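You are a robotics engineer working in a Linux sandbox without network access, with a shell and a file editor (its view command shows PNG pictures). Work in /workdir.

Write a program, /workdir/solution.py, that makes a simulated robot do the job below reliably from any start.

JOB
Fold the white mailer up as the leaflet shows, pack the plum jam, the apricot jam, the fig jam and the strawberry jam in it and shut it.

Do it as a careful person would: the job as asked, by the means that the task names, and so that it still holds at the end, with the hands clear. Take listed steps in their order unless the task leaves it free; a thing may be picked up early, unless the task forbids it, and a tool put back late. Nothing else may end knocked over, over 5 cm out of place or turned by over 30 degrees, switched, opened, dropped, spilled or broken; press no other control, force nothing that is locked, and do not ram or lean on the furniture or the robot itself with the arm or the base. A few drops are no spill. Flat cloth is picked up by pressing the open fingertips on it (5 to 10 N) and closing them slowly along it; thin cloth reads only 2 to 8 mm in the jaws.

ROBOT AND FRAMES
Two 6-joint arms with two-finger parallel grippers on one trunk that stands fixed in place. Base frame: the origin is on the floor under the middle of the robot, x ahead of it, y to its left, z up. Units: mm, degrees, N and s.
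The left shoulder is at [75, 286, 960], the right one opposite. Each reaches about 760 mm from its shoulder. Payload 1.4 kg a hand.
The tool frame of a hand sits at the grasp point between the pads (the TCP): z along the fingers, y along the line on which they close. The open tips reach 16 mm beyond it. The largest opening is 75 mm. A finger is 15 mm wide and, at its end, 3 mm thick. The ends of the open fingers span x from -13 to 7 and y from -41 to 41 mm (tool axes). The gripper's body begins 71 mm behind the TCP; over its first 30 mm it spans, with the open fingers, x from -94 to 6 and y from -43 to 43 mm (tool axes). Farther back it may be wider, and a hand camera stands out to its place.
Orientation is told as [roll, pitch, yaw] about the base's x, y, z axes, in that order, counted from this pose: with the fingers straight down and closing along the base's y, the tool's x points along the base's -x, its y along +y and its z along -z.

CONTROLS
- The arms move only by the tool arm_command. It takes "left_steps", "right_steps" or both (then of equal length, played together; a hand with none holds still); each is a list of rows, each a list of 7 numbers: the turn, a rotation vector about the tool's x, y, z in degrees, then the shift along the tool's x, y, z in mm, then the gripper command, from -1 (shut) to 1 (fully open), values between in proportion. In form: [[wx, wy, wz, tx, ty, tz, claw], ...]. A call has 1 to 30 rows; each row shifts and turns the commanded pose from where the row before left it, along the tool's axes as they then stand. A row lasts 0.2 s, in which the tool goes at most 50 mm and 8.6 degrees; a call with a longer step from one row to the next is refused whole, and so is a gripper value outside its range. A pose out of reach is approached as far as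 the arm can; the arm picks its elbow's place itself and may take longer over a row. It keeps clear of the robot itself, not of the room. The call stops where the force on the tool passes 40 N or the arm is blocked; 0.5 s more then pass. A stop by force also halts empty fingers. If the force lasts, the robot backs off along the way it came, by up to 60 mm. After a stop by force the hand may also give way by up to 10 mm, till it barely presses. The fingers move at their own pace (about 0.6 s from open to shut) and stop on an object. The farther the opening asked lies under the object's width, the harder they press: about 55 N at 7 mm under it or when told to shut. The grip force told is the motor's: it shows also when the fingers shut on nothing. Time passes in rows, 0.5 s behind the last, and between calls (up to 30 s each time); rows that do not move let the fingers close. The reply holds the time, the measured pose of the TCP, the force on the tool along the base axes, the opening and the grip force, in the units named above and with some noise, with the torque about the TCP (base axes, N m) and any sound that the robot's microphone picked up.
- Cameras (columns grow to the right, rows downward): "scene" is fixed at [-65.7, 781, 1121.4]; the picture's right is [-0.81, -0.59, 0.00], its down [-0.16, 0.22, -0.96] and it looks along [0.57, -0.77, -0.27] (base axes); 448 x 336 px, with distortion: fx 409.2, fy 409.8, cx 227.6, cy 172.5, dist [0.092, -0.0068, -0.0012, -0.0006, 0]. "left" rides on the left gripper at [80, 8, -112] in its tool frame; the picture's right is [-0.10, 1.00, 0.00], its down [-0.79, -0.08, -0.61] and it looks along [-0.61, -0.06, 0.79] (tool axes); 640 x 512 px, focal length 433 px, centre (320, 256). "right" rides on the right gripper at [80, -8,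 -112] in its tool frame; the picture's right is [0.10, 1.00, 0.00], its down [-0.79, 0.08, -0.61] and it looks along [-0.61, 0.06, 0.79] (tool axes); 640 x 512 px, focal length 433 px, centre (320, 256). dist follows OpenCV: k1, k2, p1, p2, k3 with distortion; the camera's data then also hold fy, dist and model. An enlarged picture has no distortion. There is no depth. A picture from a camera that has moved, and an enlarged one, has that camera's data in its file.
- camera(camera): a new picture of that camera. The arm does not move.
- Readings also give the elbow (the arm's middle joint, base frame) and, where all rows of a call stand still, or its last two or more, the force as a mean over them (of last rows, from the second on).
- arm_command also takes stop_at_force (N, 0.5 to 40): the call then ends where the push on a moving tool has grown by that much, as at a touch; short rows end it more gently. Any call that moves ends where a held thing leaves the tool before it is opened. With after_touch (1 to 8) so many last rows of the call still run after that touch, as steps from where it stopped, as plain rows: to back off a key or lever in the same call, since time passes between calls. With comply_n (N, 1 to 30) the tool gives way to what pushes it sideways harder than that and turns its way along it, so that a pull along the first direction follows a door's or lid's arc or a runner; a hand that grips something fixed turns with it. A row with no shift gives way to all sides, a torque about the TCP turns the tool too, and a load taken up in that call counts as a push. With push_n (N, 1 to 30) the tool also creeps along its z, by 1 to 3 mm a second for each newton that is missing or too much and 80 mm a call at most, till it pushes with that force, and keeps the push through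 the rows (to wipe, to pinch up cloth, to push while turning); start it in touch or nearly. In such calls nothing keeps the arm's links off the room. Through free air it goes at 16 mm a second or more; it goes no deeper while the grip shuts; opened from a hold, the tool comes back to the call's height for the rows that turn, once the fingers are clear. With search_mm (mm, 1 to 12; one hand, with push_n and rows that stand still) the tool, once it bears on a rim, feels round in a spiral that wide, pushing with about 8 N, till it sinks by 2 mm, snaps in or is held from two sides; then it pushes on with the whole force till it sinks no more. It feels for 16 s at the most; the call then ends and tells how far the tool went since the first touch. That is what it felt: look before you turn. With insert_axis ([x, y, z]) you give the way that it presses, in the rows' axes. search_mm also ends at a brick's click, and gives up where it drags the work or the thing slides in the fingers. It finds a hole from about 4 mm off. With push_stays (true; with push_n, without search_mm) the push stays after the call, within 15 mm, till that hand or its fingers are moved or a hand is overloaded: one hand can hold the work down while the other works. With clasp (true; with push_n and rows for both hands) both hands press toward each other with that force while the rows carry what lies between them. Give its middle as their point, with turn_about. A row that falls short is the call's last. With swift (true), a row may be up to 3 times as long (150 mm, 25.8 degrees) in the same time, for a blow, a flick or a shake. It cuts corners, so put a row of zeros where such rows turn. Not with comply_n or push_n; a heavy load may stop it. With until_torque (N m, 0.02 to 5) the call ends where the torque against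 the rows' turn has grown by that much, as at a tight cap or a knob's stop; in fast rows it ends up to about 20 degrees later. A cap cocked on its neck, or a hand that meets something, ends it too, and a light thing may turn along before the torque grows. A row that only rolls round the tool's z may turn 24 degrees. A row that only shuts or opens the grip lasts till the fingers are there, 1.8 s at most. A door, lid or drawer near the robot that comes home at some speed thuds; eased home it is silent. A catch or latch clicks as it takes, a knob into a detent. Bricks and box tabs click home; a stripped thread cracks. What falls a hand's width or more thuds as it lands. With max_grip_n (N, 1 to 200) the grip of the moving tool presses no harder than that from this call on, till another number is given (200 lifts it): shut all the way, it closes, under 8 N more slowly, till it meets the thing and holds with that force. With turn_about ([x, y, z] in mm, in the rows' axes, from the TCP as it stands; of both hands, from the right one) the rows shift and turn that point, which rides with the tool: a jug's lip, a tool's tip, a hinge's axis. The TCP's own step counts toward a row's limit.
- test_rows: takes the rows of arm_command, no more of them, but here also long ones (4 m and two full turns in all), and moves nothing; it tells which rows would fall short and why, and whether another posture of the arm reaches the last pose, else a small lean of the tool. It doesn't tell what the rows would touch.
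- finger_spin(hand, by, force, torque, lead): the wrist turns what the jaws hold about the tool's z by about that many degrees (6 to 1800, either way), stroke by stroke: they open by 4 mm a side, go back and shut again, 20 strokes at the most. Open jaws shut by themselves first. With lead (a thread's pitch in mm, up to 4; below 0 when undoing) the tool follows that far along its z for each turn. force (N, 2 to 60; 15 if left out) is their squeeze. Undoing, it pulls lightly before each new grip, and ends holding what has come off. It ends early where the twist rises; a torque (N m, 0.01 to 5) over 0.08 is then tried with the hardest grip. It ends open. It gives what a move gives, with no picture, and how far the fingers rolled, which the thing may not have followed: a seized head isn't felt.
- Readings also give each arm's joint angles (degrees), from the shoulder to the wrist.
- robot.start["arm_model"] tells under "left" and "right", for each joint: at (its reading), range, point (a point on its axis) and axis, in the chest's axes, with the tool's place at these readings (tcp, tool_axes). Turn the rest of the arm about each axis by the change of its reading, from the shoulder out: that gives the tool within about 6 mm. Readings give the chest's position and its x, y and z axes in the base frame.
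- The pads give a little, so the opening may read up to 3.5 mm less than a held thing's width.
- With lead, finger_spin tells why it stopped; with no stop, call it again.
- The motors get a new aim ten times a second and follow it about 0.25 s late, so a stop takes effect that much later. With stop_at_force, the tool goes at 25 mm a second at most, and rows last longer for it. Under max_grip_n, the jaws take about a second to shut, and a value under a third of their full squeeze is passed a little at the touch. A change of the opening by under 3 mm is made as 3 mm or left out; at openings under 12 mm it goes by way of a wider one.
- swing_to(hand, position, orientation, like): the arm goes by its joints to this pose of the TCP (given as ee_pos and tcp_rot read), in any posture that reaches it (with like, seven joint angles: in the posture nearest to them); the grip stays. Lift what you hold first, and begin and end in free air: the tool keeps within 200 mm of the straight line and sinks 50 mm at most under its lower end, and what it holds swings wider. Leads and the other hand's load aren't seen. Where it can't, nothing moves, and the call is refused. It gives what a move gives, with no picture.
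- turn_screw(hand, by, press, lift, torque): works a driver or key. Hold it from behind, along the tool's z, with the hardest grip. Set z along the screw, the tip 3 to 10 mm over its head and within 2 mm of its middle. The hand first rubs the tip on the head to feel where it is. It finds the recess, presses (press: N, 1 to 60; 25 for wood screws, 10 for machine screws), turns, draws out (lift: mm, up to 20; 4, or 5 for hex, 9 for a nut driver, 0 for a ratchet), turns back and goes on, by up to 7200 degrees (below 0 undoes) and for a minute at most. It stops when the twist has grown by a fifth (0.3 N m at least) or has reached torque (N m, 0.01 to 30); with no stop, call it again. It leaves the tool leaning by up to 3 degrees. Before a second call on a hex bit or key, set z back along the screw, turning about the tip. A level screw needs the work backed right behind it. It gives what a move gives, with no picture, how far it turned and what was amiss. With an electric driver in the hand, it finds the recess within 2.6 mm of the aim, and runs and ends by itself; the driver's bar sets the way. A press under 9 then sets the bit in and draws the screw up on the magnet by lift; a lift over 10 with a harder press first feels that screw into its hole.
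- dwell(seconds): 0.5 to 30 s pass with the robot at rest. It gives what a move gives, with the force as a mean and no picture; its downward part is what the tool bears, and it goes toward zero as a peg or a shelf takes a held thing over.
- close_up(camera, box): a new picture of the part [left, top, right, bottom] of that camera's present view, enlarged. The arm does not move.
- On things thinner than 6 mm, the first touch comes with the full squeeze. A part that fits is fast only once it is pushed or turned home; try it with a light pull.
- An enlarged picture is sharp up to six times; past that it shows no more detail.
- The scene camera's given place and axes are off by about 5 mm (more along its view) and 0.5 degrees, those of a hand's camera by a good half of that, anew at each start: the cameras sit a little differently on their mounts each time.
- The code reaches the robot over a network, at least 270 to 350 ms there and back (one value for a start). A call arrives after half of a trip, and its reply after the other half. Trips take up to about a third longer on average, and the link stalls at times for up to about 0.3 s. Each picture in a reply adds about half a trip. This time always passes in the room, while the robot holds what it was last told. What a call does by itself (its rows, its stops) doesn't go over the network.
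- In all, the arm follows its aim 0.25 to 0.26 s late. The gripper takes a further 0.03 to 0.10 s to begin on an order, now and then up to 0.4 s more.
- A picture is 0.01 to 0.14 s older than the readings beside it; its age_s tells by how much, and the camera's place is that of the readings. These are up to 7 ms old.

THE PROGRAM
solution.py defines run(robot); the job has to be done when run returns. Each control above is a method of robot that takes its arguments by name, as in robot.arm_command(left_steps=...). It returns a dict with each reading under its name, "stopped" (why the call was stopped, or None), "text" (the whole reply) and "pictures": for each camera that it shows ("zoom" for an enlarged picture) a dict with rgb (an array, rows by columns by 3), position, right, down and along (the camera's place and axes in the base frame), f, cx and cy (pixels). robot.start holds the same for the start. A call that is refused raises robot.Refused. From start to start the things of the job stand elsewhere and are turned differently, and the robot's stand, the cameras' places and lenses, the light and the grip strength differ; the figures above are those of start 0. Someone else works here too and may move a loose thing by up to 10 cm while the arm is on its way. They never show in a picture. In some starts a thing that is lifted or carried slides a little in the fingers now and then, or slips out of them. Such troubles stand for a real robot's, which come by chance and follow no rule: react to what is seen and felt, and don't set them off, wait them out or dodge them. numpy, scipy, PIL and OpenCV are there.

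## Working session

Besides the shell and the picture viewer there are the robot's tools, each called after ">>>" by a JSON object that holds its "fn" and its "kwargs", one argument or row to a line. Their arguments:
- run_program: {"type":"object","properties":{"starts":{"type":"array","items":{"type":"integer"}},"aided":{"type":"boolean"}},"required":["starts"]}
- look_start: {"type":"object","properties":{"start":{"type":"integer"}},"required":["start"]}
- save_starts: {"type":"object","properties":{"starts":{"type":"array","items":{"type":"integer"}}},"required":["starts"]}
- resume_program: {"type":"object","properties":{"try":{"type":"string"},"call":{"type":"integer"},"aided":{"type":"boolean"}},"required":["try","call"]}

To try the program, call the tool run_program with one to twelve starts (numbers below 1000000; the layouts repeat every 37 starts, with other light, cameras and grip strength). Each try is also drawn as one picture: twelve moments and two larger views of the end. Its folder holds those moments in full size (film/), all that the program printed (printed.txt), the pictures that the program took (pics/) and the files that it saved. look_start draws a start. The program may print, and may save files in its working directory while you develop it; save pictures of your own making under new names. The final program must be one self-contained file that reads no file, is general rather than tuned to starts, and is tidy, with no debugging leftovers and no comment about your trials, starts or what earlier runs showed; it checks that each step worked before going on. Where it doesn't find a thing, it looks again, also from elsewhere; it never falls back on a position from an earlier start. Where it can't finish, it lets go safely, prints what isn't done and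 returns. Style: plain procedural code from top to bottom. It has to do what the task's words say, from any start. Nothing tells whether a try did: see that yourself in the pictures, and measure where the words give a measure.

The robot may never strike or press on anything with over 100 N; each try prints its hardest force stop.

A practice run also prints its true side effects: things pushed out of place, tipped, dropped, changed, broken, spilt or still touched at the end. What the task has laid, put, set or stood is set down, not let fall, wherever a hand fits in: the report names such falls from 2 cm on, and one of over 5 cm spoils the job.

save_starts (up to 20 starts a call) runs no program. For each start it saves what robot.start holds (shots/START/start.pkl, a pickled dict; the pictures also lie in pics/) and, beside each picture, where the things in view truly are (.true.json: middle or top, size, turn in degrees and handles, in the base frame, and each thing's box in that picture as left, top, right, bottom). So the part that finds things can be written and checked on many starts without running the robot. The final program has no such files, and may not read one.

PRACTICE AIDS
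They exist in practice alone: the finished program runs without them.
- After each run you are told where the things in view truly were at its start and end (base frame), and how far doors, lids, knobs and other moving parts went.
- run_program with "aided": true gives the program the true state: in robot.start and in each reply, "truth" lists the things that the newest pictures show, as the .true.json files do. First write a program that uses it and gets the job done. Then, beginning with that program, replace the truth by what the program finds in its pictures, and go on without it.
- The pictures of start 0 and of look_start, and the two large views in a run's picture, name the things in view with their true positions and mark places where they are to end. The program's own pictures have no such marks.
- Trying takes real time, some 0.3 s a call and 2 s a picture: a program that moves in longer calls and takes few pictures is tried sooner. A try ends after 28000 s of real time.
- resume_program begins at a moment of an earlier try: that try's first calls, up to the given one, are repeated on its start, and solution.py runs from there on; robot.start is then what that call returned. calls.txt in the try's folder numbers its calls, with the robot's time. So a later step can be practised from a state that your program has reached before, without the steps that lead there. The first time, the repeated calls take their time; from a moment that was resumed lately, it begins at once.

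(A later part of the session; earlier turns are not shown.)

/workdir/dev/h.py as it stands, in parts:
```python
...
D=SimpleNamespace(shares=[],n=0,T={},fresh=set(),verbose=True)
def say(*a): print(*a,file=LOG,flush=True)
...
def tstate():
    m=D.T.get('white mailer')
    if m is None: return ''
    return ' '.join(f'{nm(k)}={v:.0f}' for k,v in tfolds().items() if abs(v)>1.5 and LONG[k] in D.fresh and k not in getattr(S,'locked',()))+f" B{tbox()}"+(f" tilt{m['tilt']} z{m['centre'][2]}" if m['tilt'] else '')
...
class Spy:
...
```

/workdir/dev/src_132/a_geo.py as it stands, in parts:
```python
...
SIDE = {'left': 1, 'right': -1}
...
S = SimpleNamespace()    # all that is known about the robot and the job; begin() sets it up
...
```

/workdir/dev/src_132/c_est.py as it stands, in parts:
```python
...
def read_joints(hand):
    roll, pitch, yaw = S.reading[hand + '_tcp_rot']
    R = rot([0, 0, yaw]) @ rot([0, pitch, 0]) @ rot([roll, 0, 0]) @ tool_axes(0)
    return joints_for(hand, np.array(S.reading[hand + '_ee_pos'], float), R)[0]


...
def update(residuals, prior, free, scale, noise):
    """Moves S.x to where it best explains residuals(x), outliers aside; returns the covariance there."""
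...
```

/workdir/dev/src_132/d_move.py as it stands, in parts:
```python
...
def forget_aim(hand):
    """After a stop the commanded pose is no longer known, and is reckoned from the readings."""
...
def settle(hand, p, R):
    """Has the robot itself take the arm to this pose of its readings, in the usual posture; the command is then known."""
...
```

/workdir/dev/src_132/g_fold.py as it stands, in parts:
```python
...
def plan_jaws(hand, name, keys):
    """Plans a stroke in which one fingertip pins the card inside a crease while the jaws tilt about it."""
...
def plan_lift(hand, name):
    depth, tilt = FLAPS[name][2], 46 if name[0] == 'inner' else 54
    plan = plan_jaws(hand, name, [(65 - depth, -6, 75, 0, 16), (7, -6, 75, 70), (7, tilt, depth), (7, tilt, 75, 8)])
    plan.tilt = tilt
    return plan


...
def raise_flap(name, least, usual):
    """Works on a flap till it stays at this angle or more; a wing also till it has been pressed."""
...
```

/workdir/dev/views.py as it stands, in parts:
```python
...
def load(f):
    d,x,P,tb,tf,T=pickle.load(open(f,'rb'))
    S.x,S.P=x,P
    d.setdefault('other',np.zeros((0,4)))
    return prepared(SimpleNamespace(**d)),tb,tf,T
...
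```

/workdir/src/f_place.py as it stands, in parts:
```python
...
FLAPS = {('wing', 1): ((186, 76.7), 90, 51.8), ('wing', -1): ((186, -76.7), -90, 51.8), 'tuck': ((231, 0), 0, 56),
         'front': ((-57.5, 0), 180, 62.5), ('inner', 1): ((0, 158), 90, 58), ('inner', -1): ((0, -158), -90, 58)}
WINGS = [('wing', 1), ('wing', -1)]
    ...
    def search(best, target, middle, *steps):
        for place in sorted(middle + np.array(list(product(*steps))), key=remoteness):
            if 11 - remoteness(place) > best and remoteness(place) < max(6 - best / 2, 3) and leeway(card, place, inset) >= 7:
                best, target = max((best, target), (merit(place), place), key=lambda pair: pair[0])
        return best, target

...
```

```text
truly, at the start (base frame, mm): white mailer middle [425.0, 202.0, 771.0], turned -82.0 degrees; plum jam middle [466.0, -99.0, 799.0], turned -120.0 degrees; white mailer inside top [429.0, 203.0, 773.0], turned -82.0 degrees; apricot jam middle [413.0, -159.0, 799.0], turned -144.0 degrees; fig jam middle [472.0, -212.0, 799.0], turned -120.0 degrees; strawberry jam middle [526.0, -152.0, 799.0], turned -144.0 degrees; white mailer front wall middle [338.0, 190.0, 771.0], turned to -0.0 degrees (shut 90.0, open 0.0); white mailer right front ear middle [354.0, 81.0, 771.0], turned to -0.0 degrees (shut 90.0, open 0.0); white mailer right outer wall middle [442.0, 83.0, 771.0], turned to -0.0 degrees (shut 90.0, open 0.0); white mailer left front ear middle [323.0, 300.0, 771.0], turned to -0.0 degrees (shut 90.0, open 0.0); white mailer right wall top middle [447.0, 49.0, 771.0], turned to 0.0 degrees (shut 90.0, open 0.0); white mailer right inner wall middle [451.0, 15.0, 771.0], turned to 0.0 degrees (shut 90.0, open 0.0); white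 mailer left outer wall middle [409.0, 321.0, 771.0], turned to -0.0 degrees (shut 90.0, open 0.0); white mailer back wall middle [514.0, 215.0, 771.0], turned to -0.0 degrees (shut 90.0, open 0.0); white mailer right back ear middle [527.0, 105.0, 771.0], turned to 0.0 degrees (shut 90.0, open 0.0); white mailer left wall top middle [404.0, 356.0, 771.0], turned to 0.0 degrees (shut 90.0, open 0.0)
truly, at the end (base frame, mm): white mailer left wall top middle [373.0, 153.0, 835.0], turned to 88.7 degrees (shut 90.0, open 0.0); white mailer left lid wing middle [380.0, 150.0, 809.0], turned to 89.1 degrees (shut 90.0, open 0.0); white mailer lid middle [442.0, 104.0, 832.0], turned to 91.5 degrees (shut 90.0, open 0.0); white mailer left outer wall middle [370.0, 155.0, 803.0], turned to 89.6 degrees (shut 90.0, open 0.0); white mailer back wall middle [475.0, 149.0, 803.0], turned to 90.9 degrees (shut 90.0, open 0.0); white mailer tuck flap middle [410.0, 59.0, 802.0], turned to 88.1 degrees (shut 90.0, open 0.0); white mailer front wall middle [408.0, 56.0, 803.0], turned to 89.3 degrees (shut 90.0, open 0.0); white mailer right wall top middle [511.0, 53.0, 834.0], turned to 90.8 degrees (shut 90.0, open 0.0); white mailer right inner wall middle [508.0, 55.0, 803.0], turned to 88.6 degrees (shut 90.0, open 0.0); white mailer right outer wall middle [513.0, 51.0, 803.0], turned to 89.6 degrees (shut 90.0, open 0.0); jam tray middle [469.0, -156.0, 776.0], turned -132.0 degrees
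truly, parts that move: white mailer front wall turns from 90 (shut) to 0 (open) degrees: -0 at the start, -0 to 158 on the way, 89.3 at the end; white mailer right front ear turns from 90 (shut) to 0 (open) degrees: -0 at the start, -60.4 to 167.1 on the way, 89.5 at the end; white mailer right outer wall turns from 90 (shut) to 0 (open) degrees: -0 at the start, -0.2 to 90.4 on the way, 89.6 at the end; white mailer left front ear turns from 90 (shut) to 0 (open) degrees: -0 at the start, -60.4 to 165.9 on the way, 89.5 at the end; white mailer right wall top turns from 90 (shut) to 0 (open) degrees: 0 at the start, -0.3 to 92.1 on the way, 90.8 at the end; white mailer right inner wall turns from 90 (shut) to 0 (open) degrees: 0 at the start, 0 to 132.9 on the way, 88.6 at the end; white mailer left outer wall turns from 90 (shut) to 0 (open) degrees: -0 at the start, -1.4 to 89.9 on the way, 89.6 at the end; white mailer back wall turns from 90 (shut) to 0 (open) degrees: -0 at the start, -0.3 to 160.8 on the way, 90.9 at the end

start 58: the program ran to its end; ended at 1469 s after 541 calls; force stops 0; side effects: none; picture: runs/133_start58/film.png
truly, at the start (base frame, mm): white mailer middle [525.0, 167.0, 771.0], turned 51.0 degrees; plum jam middle [485.0, -204.0, 799.0], turned 89.0 degrees; white mailer inside top [522.0, 169.0, 773.0], turned 51.0 degrees; apricot jam middle [503.0, -126.0, 799.0], turned 65.0 degrees; fig jam middle [425.0, -108.0, 799.0], turned 89.0 degrees; strawberry jam middle [407.0, -186.0, 799.0], turned 65.0 degrees; white mailer left lid wing middle [324.0, 202.0, 771.0], turned to 0.0 degrees (shut 90.0, open 0.0); white mailer left back ear middle [387.0, 137.0, 771.0], turned to 0.0 degrees (shut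 90.0, open 0.0); white mailer left inner wall middle [404.0, 21.0, 771.0], turned to 0.0 degrees (shut 90.0, open 0.0); white mailer left wall top middle [426.0, 47.0, 771.0], turned to 0.0 degrees (shut 90.0, open 0.0); white mailer left outer wall middle [448.0, 74.0, 771.0], turned to -0.0 degrees (shut 90.0, open 0.0); white mailer lid middle [389.0, 279.0, 771.0], turned to -0.0 degrees (shut 90.0, open 0.0); white mailer tuck flap middle [324.0, 332.0, 771.0], turned to 0.0 degrees (shut 90.0, open 0.0); white mailer back wall middle [456.0, 223.0, 771.0], turned to -0.0 degrees (shut 90.0, open 0.0); white mailer left front ear middle [522.0, 26.0, 771.0], turned to -0.0 degrees (shut 90.0, open 0.0); white mailer right lid wing middle [452.0, 356.0, 771.0], turned to 0.0 degrees (shut 90.0, open 0.0)
truly, at the end (base frame, mm): white mailer left wall top middle [380.0, 133.0, 835.0], turned to 89.5 degrees (shut 90.0, open 0.0); white mailer left lid wing middle [386.0, 129.0, 809.0], turned to 89.1 degrees (shut 90.0, open 0.0); white mailer lid middle [447.0, 81.0, 832.0], turned to 91.3 degrees (shut 90.0, open 0.0); white mailer left outer wall middle [377.0, 135.0, 803.0], turned to 89.6 degrees (shut 90.0, open 0.0); white mailer back wall middle [482.0, 126.0, 803.0], turned to 91.1 degrees (shut 90.0, open 0.0); white mailer tuck flap middle [413.0, 37.0, 802.0], turned to 88.3 degrees (shut 90.0, open 0.0); white mailer front wall middle [412.0, 35.0, 803.0], turned to 89.3 degrees (shut 90.0, open 0.0); white mailer right wall top middle [514.0, 29.0, 835.0], turned to 89.0 degrees (shut 90.0, open 0.0); white mailer right inner wall middle [511.0, 31.0, 804.0], turned to 90.3 degrees (shut 90.0, open 0.0); white mailer right outer wall middle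 [517.0, 27.0, 803.0], turned to 89.6 degrees (shut 90.0, open 0.0); jam tray middle [455.0, -156.0, 776.0], turned 77.0 degrees
truly, parts that move: white mailer left lid wing turns from 90 (shut) to 0 (open) degrees: 0 at the start, 0 to 163.6 on the way, 89.1 at the end; white mailer left back ear turns from 90 (shut) to 0 (open) degrees: 0 at the start, -70.4 to 166.3 on the way, 89.5 at the end; white mailer left inner wall turns from 90 (shut) to 0 (open) degrees: 0 at the start, 0 to 110.6 on the way, 89.8 at the end; white mailer left wall top turns from 90 (shut) to 0 (open) degrees: 0 at the start, -1.2 to 91.7 on the way, 89.5 at the end; white mailer left outer wall turns from 90 (shut) to 0 (open) degrees: -0 at the start, -2 to 90 on the way, 89.6 at the end; white mailer lid turns from 90 (shut) to 0 (open) degrees: -0 at the start, -129.2 to 91.3 on the way, 91.3 at the end; white mailer tuck flap turns from 90 (shut) to 0 (open) degrees: 0 at the start, 0 to 133.3 on the way, 88.3 at the end; white mailer back wall turns from 90 (shut) to 0 (open) degrees: -0 at the start, -0.2 to 160.8 on the way, 91.1 at the end

start 47: the program ran to its end; ended at 1205 s after 455 calls; force stops 0; side effects: none; picture: runs/133_start47/film.png
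truly, at the start (base frame, mm): white mailer middle [404.0, 279.0, 771.0], turned -82.0 degrees; plum jam middle [421.0, -201.0, 799.0], turned -4.0 degrees; white mailer inside top [408.0, 280.0, 773.0], turned -82.0 degrees; apricot jam middle [498.0, -223.0, 799.0], turned -28.0 degrees; fig jam middle [520.0, -146.0, 799.0], turned -4.0 degrees; strawberry jam middle [444.0, -124.0, 799.0], turned -28.0 degrees; white mailer right front ear middle [333.0, 157.0, 771.0], turned to -0.0 degrees (shut 90.0, open 0.0); white mailer right wall top middle [426.0, 126.0, 771.0], turned to 0.0 degrees (shut 90.0, open 0.0); white mailer right outer wall middle [421.0, 160.0, 771.0], turned to -0.0 degrees (shut 90.0, open 0.0); white mailer right inner wall middle [431.0, 92.0, 771.0], turned to 0.0 degrees (shut 90.0, open 0.0); white mailer front wall middle [316.0, 266.0, 771.0], turned to 0.0 degrees (shut 90.0, open 0.0); white mailer right back ear middle [506.0, 183.0, 771.0], turned to -0.0 degrees (shut 90.0, open 0.0); white mailer back wall middle [492.0, 292.0, 771.0], turned to -0.0 degrees (shut 90.0, open 0.0); white mailer left front ear middle [301.0, 376.0, 771.0], turned to -0.0 degrees (shut 90.0, open 0.0); white mailer left outer wall middle [386.0, 398.0, 771.0], turned to -0.0 degrees (shut 90.0, open 0.0); white mailer right lid wing middle [593.0, 206.0, 771.0], turned to 0.0 degrees (shut 90.0, open 0.0)
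truly, at the end (base frame, mm): white mailer left wall top middle [332.0, 155.0, 835.0], turned to 88.1 degrees (shut 90.0, open 0.0); white mailer left lid wing middle [339.0, 151.0, 809.0], turned to 89.1 degrees (shut 90.0, open 0.0); white mailer lid middle [402.0, 106.0, 832.0], turned to 91.5 degrees (shut 90.0, open 0.0); white mailer left outer wall middle [329.0, 157.0, 803.0], turned to 89.6 degrees (shut 90.0, open 0.0); white mailer back wall middle [434.0, 152.0, 803.0], turned to 90.9 degrees (shut 90.0, open 0.0); white mailer tuck flap middle [370.0, 61.0, 802.0], turned to 88.1 degrees (shut 90.0, open 0.0); white mailer front wall middle [368.0, 58.0, 803.0], turned to 89.4 degrees (shut 90.0, open 0.0); white mailer right wall top middle [471.0, 56.0, 834.0], turned to 90.4 degrees (shut 90.0, open 0.0); white mailer right lid wing middle [465.0, 62.0, 809.0], turned to 90.2 degrees (shut 90.0, open 0.0); white mailer right inner wall middle [468.0, 59.0, 803.0], turned to 88.9 degrees (shut 90.0, open 0.0); white mailer right outer wall middle [474.0, 54.0, 803.0], turned to 89.6 degrees (shut 90.0, open 0.0); jam tray middle [471.0, -174.0, 776.0], turned -16.0 degrees
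truly, parts that move: white mailer right front ear turns from 90 (shut) to 0 (open) degrees: -0 at the start, -54.7 to 167.4 on the way, 89.5 at the end; white mailer right wall top turns from 90 (shut) to 0 (open) degrees: 0 at the start, -0.3 to 91.9 on the way, 90.4 at the end; white mailer right outer wall turns from 90 (shut) to 0 (open) degrees: -0 at the start, -0.2 to 90.4 on the way, 89.6 at the end; white mailer right inner wall turns from 90 (shut) to 0 (open) degrees: 0 at the start, 0 to 130.1 on the way, 88.9 at the end; white mailer front wall turns from 90 (shut) to 0 (open) degrees: 0 at the start, 0 to 156.6 on the way, 89.4 at the end; white mailer right back ear turns from 90 (shut) to 0 (open) degrees: -0 at the start, -77.5 to 172 on the way, 89.5 at the end; white mailer back wall turns from 90 (shut) to 0 (open) degrees: -0 at the start, -0.2 to 161.1 on the way, 90.9 at the end; white mailer left front ear turns from 90 (shut) to 0 (open) degrees: -0 at the start, -54.7 to 166.4 on the way, 89.5 at the end
```

```bash
cd /workdir; python3 dev/ov.py 133 | cut -c1-260; python3 dev/ov.py 132 | cut -c1-260; python3 dev/lifts.py none 133
```

```text
7: fj LwL FwL PwL LwR > FwR PwR LiL LiR > Ltu Ftu FW Lfr Ffr BW > |S > > e e R T19 |S > e e R T12 Q J > J J J LID END lid=92 tuck=88
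27: fj LwL FwL PwL LwR > FwR > PwR > LiL > LiR > Ltu Ftu FW Lfr Ffr BW > |S fj > e e R T19 |S > e e R T7 Q > J > J J J LID END lid=92 tuck=88
42: fj LwL FwL PwL LwR > FwR PwR > LiL LiR > Ltu Ftu FW Lfr Ffr BW > |S > e e R T14 |S e e R T7 {346 row 5 (left hand): the force on the tool passed its limit at 43 N (the readings are from after } [346 arm was stopped] Q > J J J J LID END lid=92 tuck=88
44: fj LwL FwL PwL LwR > FwR PwR LiL LiR > Ltu Ftu FW Lfr Ffr BW > |S > > e e R T11 |S > e e R T8 Q J > J J J LID END lid=92 tuck=88
47: fj LwL FwL PwL LwR > FwR PwR LiL LiR > Ltu Ftu FW Lfr Ffr > BW |S > e e R T12 |S e e R T5 Q > J J J J LID END lid=92 tuck=88
48: fj LwL FwL PwL LwR > FwR PwR > LiL > LiR > Ltu Ftu FW Lfr Lfr Ffr BW > |S > e e R T10 |S > e e R T7 Q J > J J J LID END lid=92 tuck=88
54: fj LwL FwL PwL LwR > FwR > PwR LiL LiR > Ltu Ftu FW Lfr Ffr BW > |S > e e R T {275 right hand out of reach, approached as far as the arm can: row 1 (row 1: the arm can't take that pose from}13 |S > e e R T9 Q > J J J J LID END lid=92 tuck=88
58: fj LwR FwR > > PwR LwL FwL PwL > LiL LiR > Ltu Ftu FW Lfr Lfr Ffr BW > |S > e e R T17 |S e e {341 left hand out of reach, approached as far as the arm can: row 5 (row 5: joint 4 at its end (1 is at the sh} [341 arm was stopped] REC {342 left hand out of re
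64: fj LwL FwL PwL LwR > FwR PwR LiL > LiR > Ltu Ftu FW Lfr Ffr BW > |S fj > e e R T22 |S > e e R T21 Q > J > J J J LID END lid=91 tuck=88
101: fj LwL FwL PwL LwR > FwR PwR LiL > LiR > Ltu Ftu FW Lfr > Ffr BW > |S fj > e e R T12 |S > e e R T30 Q > J > J J J LID END lid=92 tuck=88
175: fj LwL FwL PwL LwR > FwR PwR LiL > LiR > Ltu Ftu FW Lfr > Lfr Ffr BW > |S fj > e e R T18 |S e e R T6 Q > J > J J J LID END lid=91 tuck=88
286: fj LwL FwL PwL LwR > FwR PwR LiL > LiR > Ltu Ftu FW Lfr Ffr BW > |S fj > e e R T12 |S > e e R T7 Q > J > J J J LID END lid=91 tuck=88
278: fj LwR FwR > PwR LwL > FwL PwL LiL LiR > Ltu Ftu FW Lfr Ffr BW > |S > e e R T11 |S e e R T11 Q > J J J J LID END lid=92 tuck=88
279: fj LwL FwL PwL LwR > FwR PwR LiL LiR > Ltu Ftu FW Lfr Ffr BW > |S > e e R T15 |S e e R T3 {337 left hand out of reach, approached as far as the arm can: row 1 (row 1: the arm can't take that pose from } {340 row 5 (left hand): the force on the tool passed
280: fj LwR FwR > > > PwR LwL FwL PwL > LiL LiR > Ltu Ftu FW Lfr Ffr BW > |S > e e R T10 |S e e {333 left hand out of reach, approached as far as the arm can: row 5 (row 5: joint 4 at its end (1 is at the sh} [333 arm was stopped] REC {334 left hand out of rea
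281: fj LwL FwL PwL > LwR > > FwR PwR LiL LiR > Ltu Ftu FW Lfr Ffr BW > |S > e e R T15 |S e e R T7 Q > J J J J LID END lid=92 tuck=88
282: fj LwL FwL PwL LwR > FwR PwR > LiL LiR > Ltu Ftu {166 row 11 (left hand): the force on the tool passed its limit at 43 N (the readings are from after} [166 arm was stopped] REC Ftu FW Lfr Ffr Ffr > BW |S > e e R T15 |S e e R T3 {354 left hand out of reach
283: fj LwL FwL PwL LwR FwR PwR LiL LiR > Ltu Ftu FW Lfr Ffr BW > |S > e e R T10 |S e e R T7 Q > J J J J LID END lid=92 tuck=88
284: fj LwL FwL PwL LwR > FwR PwR LiL LiR > Ltu Ftu FW Lfr Lfr Ffr BW > |S > e e R T16 |S e e R T6 Q > J J J J LID END lid=91 tuck=88
285: fj Lfr Ffr > LwL FwL PwL LwR > FwR PwR LiL LiR > Ltu Ftu FW BW > |S > e e R T11 |S e e R T7 Q > J J J J LID END lid=92 tuck=88
286: fj LwL FwL PwL LwR > FwR PwR LiL > LiR > Ltu Ftu FW Lfr Lfr Ffr BW > |S fj [251 roke cannot be reached] REC |S [254 roke cannot be reached] REC |S [256 roke cannot be reached] REC |S [258 roke cannot be reached] REC [260 right side wall is not loc] END li
287: fj LwL FwL PwL LwR > FwR PwR > LiL LiR > Ltu Ftu {158 row 11 (left hand): the force on the tool passed its limit at 42 N (the readings are from after} [158 arm was stopped] REC > Ftu FW Lfr Ffr BW > |S > e e R T14 |S e e R T22 Q > J > [413 mailer has been
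288: fj LwL FwL PwL LwR > FwR > PwR LiL LiR > Ltu Ftu FW Lfr Lfr Ffr BW > |S > e e R T16 |S e e R T9 Q > J J J J LID END lid=91 tuck=88
293: fj LwL FwL PwL LwR > FwR PwR LiL LiR > Ltu Ftu {160 row 8 (left hand): the force on the tool passed its limit at 43 N (the readings are from after } [160 arm was stopped] REC Ftu FW Lfr Ffr > BW |S > e e R T12 |S e e R T7 Q > J J J J LID END lid=92 tuck=8
front a0:9/12 a1:3/3
iL a0:12/12
iR a0:12/12
tuck a0:12/12
wL a0:12/12
wR a0:12/12
```

```bash
cd /workdir; rm -rf dev/src_133; cp -r src dev/src_133; cat src/*.py > solution.py; python3 -m py_compile solution.py; wc -l solution.py; awk 'length>130' solution.py | wc -l; grep -n "open(\|pickle\|truth\|say(\|print(\|import \|TODO\|start [0-9]\|trial\|debug" solution.py; python3 -m pyflakes solution.py 2>&1 | head; sed -n 1,30p solution.py
```

```text
2293 solution.py
0
5:import re
6:from functools import partial
7:from itertools import islice, product
8:from types import SimpleNamespace
10:import cv2
11:import numpy as np
12:from scipy.spatial.distance import cdist
2292:        print(f'Stopped because {trouble}. Not done: ' + ', '.join(what for _, what in steps) + '.')
python3.13: No module named pyflakes
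"""Folds a roll-end mailer from its flat blank, packs four jars of jam in it and shuts it.

Units are mm, degrees and N. A pose is a pair (TCP position, tool axes).
"""
import re
from functools import partial
from itertools import islice, product
from types import SimpleNamespace

import cv2
import numpy as np
from scipy.spatial.distance import cdist

TABLE = 770.0
SIDE = {'left': 1, 'right': -1}
OTHER = {'left': 'right', 'right': 'left'}
UP = np.array([0.0, 0.0, 1.0])
S = SimpleNamespace()    # all that is known about the robot and the job; begin() sets it up


class Upset(Exception):
    """A stroke went wrong and can be tried again."""


class Unfinished(Exception):
    """A step of the job could not be done."""


# ---------------------------------------------------------------- geometry
```

```bash
cd /workdir; for s in 282 293; do grep -n "fold_flap.*tuck" -B4 -A14 runs/132_start$s/log.txt | cut -c1-190 | head -24; echo; done; grep -h "passed its limit" runs/1{08,09,11,20,32,33}_start*/log.txt | wc -l; for f in runs/1{08,09,11,20,32,33}_start*/log.txt; do awk -v f=$f '/^== /{h=$4" "$9} /passed its limit/{print f, h}' $f; done | awk '{print $2,$3}' | sort | uniq -c
```

```text
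146-  . 157  l [250.  27.   4.] F [ 2. -2. 18.] g 56.0 8 wL=89 wR=90 tuck=14 B[371. 175.  61.]
147-  . 158  l [236.  30.  20.] F [ 2. -2. 21.] g 53.2 10 wL=89 wR=90 tuck=56 B[371. 175.  61.]
148-  . 159  l [266.  30.  75.] F [-2.  2. -0.] g 74.8 0 wL=89 wR=90 tuck=25 B[371. 174.  61.]
149-  fit 160 l [0.83]  moved [ 7. -0.  1.] off [-11.   8.   1.] tuck=27~1/25
150:== 160 t445 fold_flap l 14 [-1, 0] tuck [360. 182.  62.]
151-  . 161  l [249.  29.  72.] F [ 1. -4. -1.] g 74.8 0 wL=89 wR=90 tuck=25 B[371. 174.  61.]
152-  fit 162 l [0.84]  moved [-0.  1. -0.] off [-12.   8.   1.]
153-  . 165  l [230.  29.  18.] F [ 3. -0. 17.] g 49.6 8 wL=89 wR=90 tuck=69 B[365. 162.  61.]
154-   !! 166 stopped in row 11 (left hand): the force on the tool passed its limit at 43 N (the readings are from after the stop); the commanded pose is now the me [-1.1, -2.0, 9.3] [0.4, -
155-   !! UPSET 166 the arm was stopped in ['until', 'stroke', 'fold_flap', 'move', 'drive']
156-== 166 t463 recover [359. 182.  62.]
157-  fit 170 l [0.82]  moved [22.  0.  1.] off [-12.   7.   1.] tuck=39~5/44?
158:== 170 t472 fold_flap l 14 [-1, 0] tuck [351. 164.  63.]
159-  . 171  l [242.  32.  82.] F [-2.  2. -0.] g 75.2 0 iL=20 wL=89 wR=90 tuck=44 B[363. 157.  62.]
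160-  fit 172 l [0.86]  moved [-0. -0.  2.] off [-13.   8.   1.] tuck=46~1/44
161-  . 174  l [215.  32.  12.] F [-1. -1. 22.] g 30.8 0 wL=89 wR=90 tuck=119 B[363. 157.  62.]
162-  . 175  l [212.  32.   8.] F [-0.  1. 22.] g 20.4 0 wL=89 wR=90 tuck=130 B[364. 157.  62.]
163-  . 176  l [244.  32.  89.] F [-2.  3.  0.] g 74.4 0 iL=20 wL=89 wR=90 tuck=74 B[365. 158.  62.]
164-  fit 177 l [0.94]  moved [-1.  2.  0.] off [-14.   7.   0.] tuck=75~1/74
165-== 177 t499 raise_front_wall 0 [351. 165.  62.]
166-== 177 t499 lift_flap l 14 [1, 0] front 0 [351. 165.  62.]
167-  . 178  l [-91. -30.  68.] F [-0. -2. -0.] g 74.4 0 iR=22 B[365. 158.  62.]
168-  fit 179 l [0.9]  moved [ 3.  2. -1.] off [-16.   5.   1.]
169-  . 180  l [-92. -32.  13.] F [1. 0. 1.] g 74.4 0 iR=22 B[365. 158.  62.]

140-  . 150  l [254.  26.   3.] F [ 1. -2. 18.] g 53.4 7 wL=89 tuck=14 wR=94 B[344. 186.  62.]
141-  . 151  l [241.  31.  17.] F [-5. -1. 26.] g 53.0 11 wL=89 tuck=56 wR=94 B[344. 186.  62.]
142-  . 152  l [275.  30.  73.] F [-3.  3.  0.] g 75.1 0 wL=89 tuck=25 wR=94 B[345. 188.  62.]
143-  fit 153 l [0.78]  moved [ 1. -2.  1.] off [16. -1. -0.] tuck=27~1/25
144:== 153 t418 fold_flap l 14 [-1, 0] tuck [361. 187.  62.]
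145-  . 154  l [251.  30.  71.] F [ 3. -1. -1.] g 75.1 0 wL=89 tuck=25 wR=94 B[345. 188.  62.]
146-  fit 155 l [0.84]  moved [0. 0. 0.] off [16. -1. -0.]
147-  . 158  l [228.  29.  17.] F [ 5.  1. 12.] g 49.0 6 wL=89 tuck=70 wR=94 B[338. 175.  63.]
148-   !! 160 stopped in row 8 (left hand): the force on the tool passed its limit at 43 N (the readings are from after the stop); the commanded pose is now the mea [-0.8, 1.4, 5.7] [0.3, 0.
149-   !! UPSET 160 the arm was stopped in ['until', 'stroke', 'fold_flap', 'move', 'drive']
150-== 160 t436 recover [361. 187.  62.]
151-  fit 164 l [0.84]  moved [25. -3. -0.] off [12. -2. -0.] tuck=37~4/43?
152:== 164 t445 fold_flap l 14 [-1, 0] tuck [348. 169.  63.]
153-  . 165  l [244.  31.  81.] F [-2.  3. -0.] g 74.8 0 iL=19 wL=89 tuck=43 wR=94 B[336. 171.  63.]
154-  fit 166 l [0.8]  moved [-2.  4.  1.] off [13. -0. -1.] tuck=45~1/43
155-  . 168  l [218.  32.  12.] F [ 0. -1. 20.] g 35.4 0 wL=89 tuck=113 wR=94 B[336. 171.  63.]
156-  . 169  l [213.  32.   7.] F [ 1. -1. 22.] g 20.7 0 wL=89 tuck=129 wR=94 B[336. 171.  63.]
157-  . 170  l [245.  30.  87.] F [-2.  2. -0.] g 75.1 0 wL=89 tuck=71 wR=94 B[336. 171.  63.]
158-  fit 171 l [0.89]  moved [-1.  1.  0.] off [13.  0. -1.] tuck=73~1/71
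159-== 171 t470 raise_front_wall 0 [349. 171.  62.]
160-== 171 t470 lift_flap l 14 [1, 0] front 0 [349. 171.  62.]
161-  . 172  l [-93. -31.  68.] F [ 0. -1.  1.] g 75.1 0 iR=19 B[336. 171.  63.]
162-  fit 173 l [0.82]  moved [ 5.  3. -1.] off [11. -4. -1.]
163-  . 174  l [-93. -30.  11.] F [0. 0. 1.] g 75.1 0 iR=19 B[336. 171.  63.]

18
      3 fold_flap tuck
      2 hold_down 0,
      9 latch 
      4 shut_lid 
```

```bash
cd /workdir; cat > dev/folds.py <<'E'
import sys,re,glob,collections,numpy as np
R=collections.defaultdict(list)
for b in sys.argv[2:]:
  for d in sorted(glob.glob(f'/workdir/runs/{b}_start*')):
    for blk in open(d+'/log.txt').read().split('\n== '):
        m=re.search(r'fold_flap (\w) (-?\d+) (\[.*?\]) (\w+) ',blk.split('\n')[0])
        if not m or m[4][0]!=sys.argv[1]: continue
        nm=m[4]; P=[]
        for l in blk.split('\n'):
            mm=l.startswith('  . ') and re.search(r'[lr] \[\s*(\S+)\s+(\S+)\s+(\S+)\] F \[\s*(\S+)\s+(\S+)\s+(\S+)\] g (\S+) (\d+)',l)
            if mm:
                a=re.search(r' '+nm+r'=(-?\d+)',l); B=re.search(r'B\[\s*(\S+)\s+(\S+)\s+(\S+)\]',l)
                P.append([float(x) for x in mm.groups()]+[int(a[1]) if a else 0]+([float(B[1]),float(B[2])] if B else [np.nan]*2))
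        if len(P)<2: continue
        P=np.array(P); k=np.argmax(P[:,2]<45)
        R[int(P[k-1,8])].append(f"{b}:{P[k,8]:.0f}/{np.linalg.norm(P[k,9:]-P[0,9:]):.0f}>{P[-1,8]:.0f}"+'!'*('!!' in blk))
for k in sorted(R): print(k,*R[k])
E
for n in t f; do echo $n; python3 dev/folds.py $n 109 111 120 132 133; done; echo w;  python3 dev/folds.py w 120 132 133
```

```text
t
12 111:29/6>29 120:28/9>28
19 109:67/4>52 120:65/7>81
24 111:70/13>70
25 109:74/10>69 109:72/9>74 109:70/12>70 111:74/11>67 111:66/11>48 111:75/8>68 120:74/7>69 132:73/9>72 132:72/15>68 132:70/11>74 132:69/13>69! 132:72/10>72 132:72/12>75 132:70/15>70! 133:71/11>73 133:75/7>75 133:72/10>76 133:75/8>69 133:76/6>72 133:72/11>71
26 109:72/11>67 109:73/12>70 109:71/14>69 111:76/9>68 111:75/9>70 111:75/10>69 111:76/9>68 111:71/10>73 120:75/5>71 120:75/9>67 120:72/10>70 120:70/12>74 120:74/10>71 120:72/13>67 132:75/8>69 132:73/8>70 132:74/8>68 132:72/11>69 132:72/9>72! 133:70/14>73 133:86/1>68 133:76/7>70 133:79/8>68
27 109:75/10>67 109:77/14>66 109:70/13>67 111:78/11>68 120:75/14>66 120:77/12>65 133:76/8>70
28 109:75/11>70 111:89/5>65 120:77/11>68 133:78/10>69
29 111:76/13>66 120:102/1>69
33 109:110/0>73
43 132:113/0>71
44 132:119/0>74
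48 111:151/1>77
52 109:150/3>77 132:128/1>73
f
9 132:26/4>26
18 133:71/3>76
23 111:78/5>79 132:76/7>73
24 109:78/7>74 109:77/7>77 109:77/7>76 109:78/8>73 111:75/7>76 111:79/7>76 120:80/5>74 120:77/6>79 120:78/9>74 120:79/7>77 132:79/7>74 132:77/7>78 132:83/5>73 133:79/6>73 133:78/4>75 133:77/9>73 133:78/6>77 133:78/6>76 133:77/7>77
25 111:80/5>75 111:80/7>74 111:80/7>76 132:83/4>74 132:82/7>73 132:79/7>76 132:80/8>73 132:80/7>76 133:78/12>76 133:78/7>75 133:78/6>78 133:79/5>79
26 109:80/8>73 109:78/8>79 109:81/7>78 109:80/6>78 109:81/7>74 109:79/8>74 111:80/7>74 111:78/8>77 111:79/8>73 111:83/6>74 120:81/7>74 120:80/7>74 120:79/7>74 120:78/8>74 120:77/7>77 132:78/9>75
27 109:79/6>78 111:80/7>76 120:82/7>73 120:88/7>76
28 120:97/1>74
29 133:84/8>74
30 109:86/9>73
31 111:100/3>74 132:86/8>74
32 132:85/11>72
w
23 120:80/6>89 132:79/4>77 132:81/2>77 132:78/2>85 132:86/6>88
24 120:105/0>89 120:81/6>82 120:81/5>78 132:77/4>77 132:82/8>78 132:80/6>77 132:94/1>88 133:80/6>78 133:86/6>82
25 120:82/4>90 120:86/4>76 120:82/9>79 120:79/7>79 120:80/6>87 120:106/0>82 132:82/4>78 133:89/2>89
26 120:106/1>90 132:83/4>75 132:102/2>77
27 120:82/13>84 120:89/5>75 120:102/3>86 120:106/3>75 120:108/1>91 120:86/9>76 120:102/7>74 120:108/1>89 120:116/2>83 132:102/6>75 132:94/1>88 132:116/0>86 133:88/6>78 133:114/1>88 133:108/0>78 133:90/5>74 133:113/1>88 133:109/1>77 133:90/2>86 133:113/0>90 133:108/2>81
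28 120:114/1>82 120:88/5>89 120:110/2>81 120:85/10>75 132:80/12>78 132:110/0>78 132:85/10>75 132:107/1>78 132:108/1>78 132:102/9>74 132:106/1>86 132:85/9>85 132:89/5>90 132:82/11>82 133:92/4>76 133:111/0>87 133:112/0>90 133:110/0>79 133:111/0>86 133:111/1>86 133:87/8>75 133:109/0>79 133:87/7>78 133:85/8>78 133:82/10>77 133:87/7>76
```

```bash
cd /workdir; grep -n "^== " runs/132_start293/log.txt | sed -n 12,20p | cut -c1-120; grep -n "^== .*tuck" runs/132_start282/log.txt | cut -c1-100; ls runs/132_start293/cp_1[345]*; cat > dev/tilt.py <<'E'
import sys,pickle,glob,re
exec(''.join(open(f).read() for f in sorted(glob.glob('/workdir/src/[a-y]_*.py'))))
for d in sorted(glob.glob('/workdir/runs/13[23]_start*')):
    o=[]
    for nm in ('tuck','front'):
        n=re.search(r'== (\d+) t\d+ lift_flap l .* %s 0'%nm,open(d+'/log.txt').read())
        if not n: continue
        a,b=pickle.load(open(f'{d}/cp_{n[1]}.pkl','rb')); vars(S).update(a); depth=FLAPS[nm][2]
        for tilt in (54,60,64):
            p=plan_jaws('left', nm, [(65 - depth, -6, 75, 0, 16), (7, -6, 75, 70), (7, tilt, depth), (7, tilt, 75, 8)]); o.append(f'{p.score:.0f}{p.option}')
        o.append('|')
    print(d[-12:],*o)
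E
python3 dev/tilt.py
```

```text
125:== 136 t371 drag [360 185  62] [354. 278.  -2.]
133:== 143 t390 lift_flap l 14 [-1, 0] tuck 0 [361. 186.  62.]
144:== 153 t418 fold_flap l 14 [-1, 0] tuck [361. 187.  62.]
150:== 160 t436 recover [361. 187.  62.]
152:== 164 t445 fold_flap l 14 [-1, 0] tuck [348. 169.  63.]
159:== 171 t470 raise_front_wall 0 [349. 171.  62.]
160:== 171 t470 lift_flap l 14 [1, 0] front 0 [349. 171.  62.]
172:== 182 t500 fold_flap l 14 [1, 0] front [348. 173.  63.]
179:== 190 t523 drag [390 160  22] [349. 175.  64.]
139:== 150 t416 lift_flap l 14 [-1, 0] tuck 0 [360. 189.  62.]
150:== 160 t445 fold_flap l 14 [-1, 0] tuck [360. 182.  62.]
158:== 170 t472 fold_flap l 14 [-1, 0] tuck [351. 164.  63.]
463:== end 484 1304.9 lid=92 wL=89 tuck=88 B[409.  98.  50.]
runs/132_start293/cp_136.pkl
runs/132_start293/cp_143.pkl
runs/132_start293/cp_153.pkl
132_start278 14(-1, 0) 14(-1, 0) 14(-1, 0) | 14(1, 0) 14(1, 0) 14(1, 5) |
132_start279 14(-1, -5) 14(-1, -5) 14(-1, -5) | 14(1, 0) 14(1, 5) 14(1, 5) |
132_start280 14(-1, -5) 14(-1, -5) 14(-1, -5) | 14(1, 0) 14(1, 5) 14(1, 5) |
132_start281 14(-1, -5) 14(-1, -5) 14(-1, -5) | 11(1, 0) 11(1, 5) 10(1, 10) |
132_start282 14(-1, 0) 14(-1, 0) 14(-1, 0) | 14(1, 0) 14(1, 0) 14(1, 0) |
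132_start283 14(-1, 0) 14(-1, 0) 14(-1, 0) | 14(1, 0) 14(1, 0) 14(1, 5) |
132_start284 14(-1, 0) 14(-1, 0) 14(-1, 0) | 14(1, 0) 14(1, 0) 14(1, 5) |
132_start285 14(-1, 0) 14(-1, 0) 14(-1, 0) | 14(1, 5) 14(1, 5) 14(1, 5) |
132_start286 14(-1, 0) 14(-1, 0) 14(-1, 0) | 14(1, 0) 14(1, 0) 14(1, 5) |
132_start287 14(-1, 0) 14(-1, 0) 14(-1, 0) | 14(1, 0) 14(1, 0) 14(1, 5) |
132_start288 14(-1, 0) 14(-1, 0) 14(-1, 0) | 14(1, 0) 14(1, 0) 14(1, 5) |
132_start293 14(-1, 0) 14(-1, 0) 14(-1, 0) | 14(1, 0) 14(1, 0) 14(1, 0) |
133_start101 14(-1, -5) 14(-1, -5) 14(-1, -5) | 9(1, 0) 8(1, 5) 8(1, 10) |
133_start175 14(-1, 0) 14(-1, 0) 14(-1, 0) | 13(1, 0) 13(1, 0) 13(1, 5) |
/133_start27 14(-1, -5) 14(-1, -5) 14(-1, -5) | 14(1, 0) 14(1, 5) 13(1, 10) |
133_start286 14(-1, 0) 14(-1, 0) 14(-1, 0) | 13(1, 10) 13(1, 10) 13(1, 10) |
/133_start42 14(-1, 0) 14(-1, 0) 14(-1, 0) | 14(1, 0) 14(1, 0) 14(1, 5) |
/133_start44 14(-1, -5) 14(-1, -5) 14(-1, -5) | 14(1, 0) 13(1, 5) 13(1, 10) |
/133_start47 14(-1, 0) 14(-1, 0) 14(-1, 0) | 14(1, 0) 14(1, 0) 14(1, 5) |
/133_start48 14(-1, 0) 14(-1, 0) 14(-1, 0) | 14(1, 0) 14(1, 0) 14(1, 5) |
/133_start54 14(-1, -5) 14(-1, -5) 14(-1, -5) | 13(1, 0) 12(1, 5) 12(1, 5) |
/133_start58 14(-1, -5) 14(-1, -5) 14(-1, -5) | 14(1, 0) 14(1, 5) 13(1, 10) |
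/133_start64 14(-1, 0) 14(-1, 0) 14(-1, 0) | 14(1, 5) 14(1, 5) 14(1, 5) |
s/133_start7 14(-1, -5) 14(-1, -5) 14(-1, -5) | 14(1, 0) 13(1, 5) 13(1, 10) |
```

```bash
cd /workdir; cat > dev/j5.py <<'E'
def load_state(robot,f):
    a,b=pickle.load(open(f,'rb')); vars(S).update(a); vars(D).update(b); S.robot=Spy(robot); S.reading=robot.start
    for h in SIDE: S.joints[h]=read_joints(h); forget_aim(h)
def run(robot):
    load_state(robot,'/workdir/dev/cp/s293_143.pkl')
    try:
        for h in SIDE: settle(h,*S.command[h])
        raise_flap('tuck', 60, (360, 185, 62))
        raise_flap('front', 64, (360, 185, 62))
    except Exception: say('   !! ERROR',traceback.format_exc()[-600:])
    say('== end',D.n,S.reading.get('clock'),tstate())
E
cp runs/132_start293/cp_143.pkl dev/cp/s293_143.pkl; sed -n 140,146p runs/132_start293/calls.txt | cut -c1-100
python3 - <<'E'
f='src/g_fold.py'; s=open(f).read()
old="depth, tilt = FLAPS[name][2], 46 if name[0] == 'inner' else 54"
assert old in s
open(f,'w').write(s.replace(old,"depth, tilt = FLAPS[name][2], 46 if name[0] == 'inner' else 54 if name in WINGS else 64"))
E
dev/mk.sh dev/j5.py
```

```text
140 382.1 s arm_command
141 387.2 s arm_command
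142 390.0 s arm_command
143 390.3 s camera
144 396.2 s arm_command
145 396.5 s camera
146 399.5 s arm_command
```

>>> {"fn": "resume_program", "kwargs": {
  "try": "132_start293",
  "call": 143,
  "aided": true
}}

```text
start 293: the program ran to its end; ended at 498 s after 38 calls; force stops 0; side effects: none; picture: runs/134_start293/film.png
truly, at the start (base frame, mm): white mailer middle [392.0, 271.0, 771.0], turned -66.0 degrees; plum jam middle [596.0, -119.0, 799.0], turned 125.0 degrees; white mailer inside top [395.0, 273.0, 773.0], turned -66.0 degrees; apricot jam middle [565.0, -46.0, 799.0], turned 101.0 degrees; fig jam middle [492.0, -77.0, 799.0], turned 125.0 degrees; strawberry jam middle [523.0, -150.0, 799.0], turned 101.0 degrees; white mailer front wall middle [310.0, 236.0, 771.0], turned to 0.0 degrees (shut 90.0, open 0.0); white mailer right front ear middle [355.0, 135.0, 771.0], turned to -0.0 degrees (shut 90.0, open 0.0); white mailer right outer wall middle [440.0, 161.0, 771.0], turned to -0.0 degrees (shut 90.0, open 0.0); white mailer right wall top middle [454.0, 129.0, 771.0], turned to -0.0 degrees (shut 90.0, open 0.0); white mailer left front ear middle [267.0, 337.0, 771.0], turned to -0.0 degrees (shut 90.0, open 0.0); white mailer right inner wall middle [467.0, 97.0, 771.0], turned to -0.0 degrees (shut 90.0, open 0.0); white mailer back wall middle [474.0, 306.0, 771.0], turned to -0.0 degrees (shut 90.0, open 0.0); white mailer left outer wall middle [344.0, 381.0, 771.0], turned to -0.0 degrees (shut 90.0, open 0.0); white mailer right back ear middle [516.0, 205.0, 771.0], turned to -0.0 degrees (shut 90.0, open 0.0); white mailer left wall top middle [330.0, 413.0, 771.0], turned to 0.0 degrees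 (shut 90.0, open 0.0)
truly, at the end (base frame, mm): white mailer middle [349.0, 195.0, 772.0], turned -29.0 degrees; plum jam middle [596.0, -119.0, 799.0], turned 125.0 degrees; white mailer inside top [351.0, 199.0, 773.0], turned -29.0 degrees; apricot jam middle [565.0, -46.0, 799.0], turned 101.0 degrees; fig jam middle [492.0, -77.0, 799.0], turned 125.0 degrees; strawberry jam middle [523.0, -150.0, 799.0], turned 101.0 degrees; white mailer front wall middle [317.0, 137.0, 801.0], turned to 73.6 degrees (shut 90.0, open 0.0); white mailer right front ear middle [413.0, 83.0, 800.0], turned to -0.7 degrees (shut 90.0, open 0.0); white mailer left front ear middle [220.0, 191.0, 800.0], turned to -0.7 degrees (shut 90.0, open 0.0); white mailer right outer wall middle [454.0, 136.0, 772.0], turned to 0.0 degrees (shut 90.0, open 0.0); white mailer right wall top middle [484.0, 119.0, 772.0], turned to -0.1 degrees (shut 90.0, open 0.0); white mailer left outer wall middle [245.0, 254.0, 772.0], turned to 0.2 degrees (shut 90.0, open 0.0); white mailer right inner wall middle [513.0, 103.0, 782.0], turned to 18.9 degrees (shut 90.0, open 0.0); white mailer back wall middle [393.0, 273.0, 772.0], turned to -0.0 degrees (shut 90.0, open 0.0); white mailer right back ear middle [488.0, 217.0, 772.0], turned to 0.2 degrees (shut 90.0, open 0.0); white mailer left wall top middle [214.0, 271.0, 772.0], turned to -0.0 degrees (shut 90.0, open 0.0)
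truly, parts that move: white mailer front wall turns from 90 (shut) to 0 (open) degrees: 0 at the start, 0 to 136.7 on the way, 73.6 at the end; white mailer right front ear turns from 90 (shut) to 0 (open) degrees: -0 at the start, -5.2 to 0.5 on the way, -0.7 at the end; white mailer right outer wall turns from 90 (shut) to 0 (open) degrees: -0 at the start, -0.1 to 0.3 on the way, 0 at the end; white mailer right wall top turns from 90 (shut) to 0 (open) degrees: -0 at the start, -0.1 to 0.8 on the way, -0.1 at the end; white mailer left front ear turns from 90 (shut) to 0 (open) degrees: -0 at the start, -5.2 to 0.1 on the way, -0.7 at the end; white mailer right inner wall turns from 90 (shut) to 0 (open) degrees: -0 at the start, -0 to 46.8 on the way, 18.9 at the end; white mailer back wall turns from 90 (shut) to 0 (open) degrees: -0 at the start, -0.2 to 0.5 on the way, -0 at the end; white mailer left outer wall turns from 90 (shut) to 0 (open) degrees: -0 at the start, -1.1 to 0.3 on the way, 0.2 at the end
```

```bash
cd /workdir; cut -c1-150 runs/134_start293/log.txt
```

```text
== 145 t392 lift_flap l 14 [-1, 0] tuck 0 [361. 186.  62.]
  . 146  l [259.  30.  68.] F [-0.  1.  1.] g 75.1 0 iL=19 wL=89 wR=94 B[346. 190.  62.]
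  fit 147 l [0.73]  moved [0. 2. 1.] off [15. -4. -1.]
  . 148  l [261.  30.  12.] F [-0.  0.  1.] g 75.1 0 wL=89 wR=94 B[346. 190.  62.]
  . 149  l [260.  30.   1.] F [-1.  1.  6.] g 75.1 0 wL=89 wR=94 B[346. 190.  62.]
  . 150  l [255.  28.  -1.] F [0. 0. 1.] g 60.9 0 wL=89 wR=94 B[345. 188.  62.]
  . 151  l [255.  28.  -4.] F [-2. -1. 19.] g 57.5 0 wL=89 wR=94 B[344. 184.  62.]
  . 152  l [252.  28.   3.] F [ 1. -2. 18.] g 55.4 6 wL=89 tuck=13 wR=94 B[344. 184.  62.]
  . 153  l [236.  31.  21.] F [-4. -2. 23.] g 53.0 8 wL=89 tuck=66 wR=94 B[344. 184.  62.]
  . 155  l [270.  31.  74.] F [-3.  2.  0.] g 75.1 0 wL=89 tuck=32 wR=94 B[344. 184.  62.]
  fit 156 l [0.82]  moved [ 3. -2.  1.] off [16. -0. -0.] tuck=35~1/32
== 156 t421 fold_flap l 14 [-1, 0] tuck [360. 184.  62.]
  . 157  l [247.  29.  77.] F [ 2. -3.  0.] g 75.1 0 wL=89 tuck=32 wR=94 B[344. 184.  62.]
  fit 158 l [0.82]  moved [-0.  1.  0.] off [15. -0. -0.]
  . 160  l [222.  31.  13.] F [ 3. -1. 18.] g 40.8 0 wL=89 tuck=104 wR=94 B[344. 184.  62.]
  . 161  l [214.  31.   5.] F [ 3.  1. 19.] g 19.0 0 wL=89 tuck=128 wR=94 B[344. 184.  62.]
  . 162  l [246.  30.  88.] F [-2.  1. -2.] g 75.1 0 wL=89 tuck=68 wR=94 B[344. 184.  62.]
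  fit 163 l [0.86]  moved [0. 1. 1.] off [15. -0. -1.] tuck=70~1/68
== 163 t444 lift_flap l 14 [1, 5] front 0 [359. 184.  61.]
  . 164  l [-93. -29.  69.] F [-1. -2. -0.] g 75.1 0 iR=19 B[344. 184.  62.]
  fit 165 l [0.78]  moved [ 6.  1. -1.] off [11. -5. -1.]
  . 166  l [-93. -31.  13.] F [ 0. -1. -0.] g 75.1 0 iR=19 B[344. 184.  62.]
  . 167  l [-93. -29.   3.] F [-0. -2.  8.] g 74.8 0 iR=19 B[344. 184.  62.]
  . 168  l [-84. -30.   1.] F [-2. -2.  7.] g 66.0 1 iR=19 B[345. 186.  63.]
  . 169  l [-88. -28.  -2.] F [ 3. -0. 21.] g 65.6 0 iR=19 B[345. 186.  63.]
  . 170  l [-86. -29.   5.] F [-2. -1. 15.] g 59.5 6 front=13 iR=19 B[345. 187.  63.]
  . 171  l [-68. -30.  26.] F [ 2. -1. 21.] g 57.5 12 front=65 iR=19 B[345. 187.  63.]
  . 173  l [-101.  -29.   75.] F [-0.  1.  0.] g 74.8 0 front=31 iR=19 B[344. 185.  63.]
  fit 174 l [0.82]  moved [ 1. -0. -1.] off [ 9. -6. -1.] front=34~1/31
== 174 t475 fold_flap l 14 [1, 0] front [353. 179.  62.]
  . 175  l [-79. -30.  83.] F [ 0.  3. -0.] g 74.8 0 front=31 iR=19 B[344. 185.  63.]
  fit 176 l [1.0]  moved [ 0.  1. -1.] off [ 9. -6. -1.]
  . 178  l [-55. -32.  16.] F [-4. -1. 14.] g 45.2 0 front=96 iR=19 B[348. 192.  63.]
  . 179  l [-41. -31.   1.] F [-6.  1. 14.] g 6.5 0 front=137 feR=-5 feL=-5 iR=19 B[348. 195.  62.]
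  . 180  l [-78. -28.  89.] F [ 1.  0. -0.] g 74.8 0 front=74 iR=19 B[349. 195.  61.]
  fit 181 l [0.99]  moved [-10.  -2.  -1.] off [ 8. -7. -1.] front=75~1/74
== end 181 497.5 front=74 iR=19 B[349. 195.  61.]
```

```bash
cd /workdir; python3 - <<'E'
f='src/g_fold.py'; s=open(f).read()
old="46 if name[0] == 'inner' else 54 if name in WINGS else 64"
assert old in s
open(f,'w').write(s.replace(old,"46 if name[0] == 'inner' else 64 if name == 'tuck' else 54"))
E
dev/mk.sh; (timeout 500 python3 dev/dry.py $(seq 0 2 36) > /tmp/e0.txt 2>&1 & timeout 500 python3 dev/dry.py $(seq 1 2 36) > /tmp/e1.txt 2>&1; wait); cat /tmp/d0.txt /tmp/d1.txt | sort -n | cut -d' ' -f1,6- > /tmp/A;  cat /tmp/e0.txt /tmp/e1.txt | sort -n | cut -d' ' -f1,6- > /tmp/B; diff /tmp/A /tmp/B; wc -l /tmp/B
cat src/*.py > solution.py; python3 -m py_compile solution.py; awk 'length>130' solution.py | wc -l; rm -rf dev/src_135; cp -r src dev/src_135
```

```text
28c28
< 27 >381,235,-18 >385,260,30 >381,205,69 >405,240,30 >378,219,-14 [push_tray r thing-9] PUSH-21 >390,215,-15 [fold_ear r thing-3] roll_or:4 >390,150,10 >441,160,37 >441,160,60 lid:10
---
> 27 >381,235,-18 >385,260,30 >381,205,69 >405,240,30 [push_tray r thing-9] PUSH-21 >390,215,-15 [fold_ear r thing-3] roll_or:4 >390,150,10 >441,160,37 >441,160,60 lid:10
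37 /tmp/B
0
```

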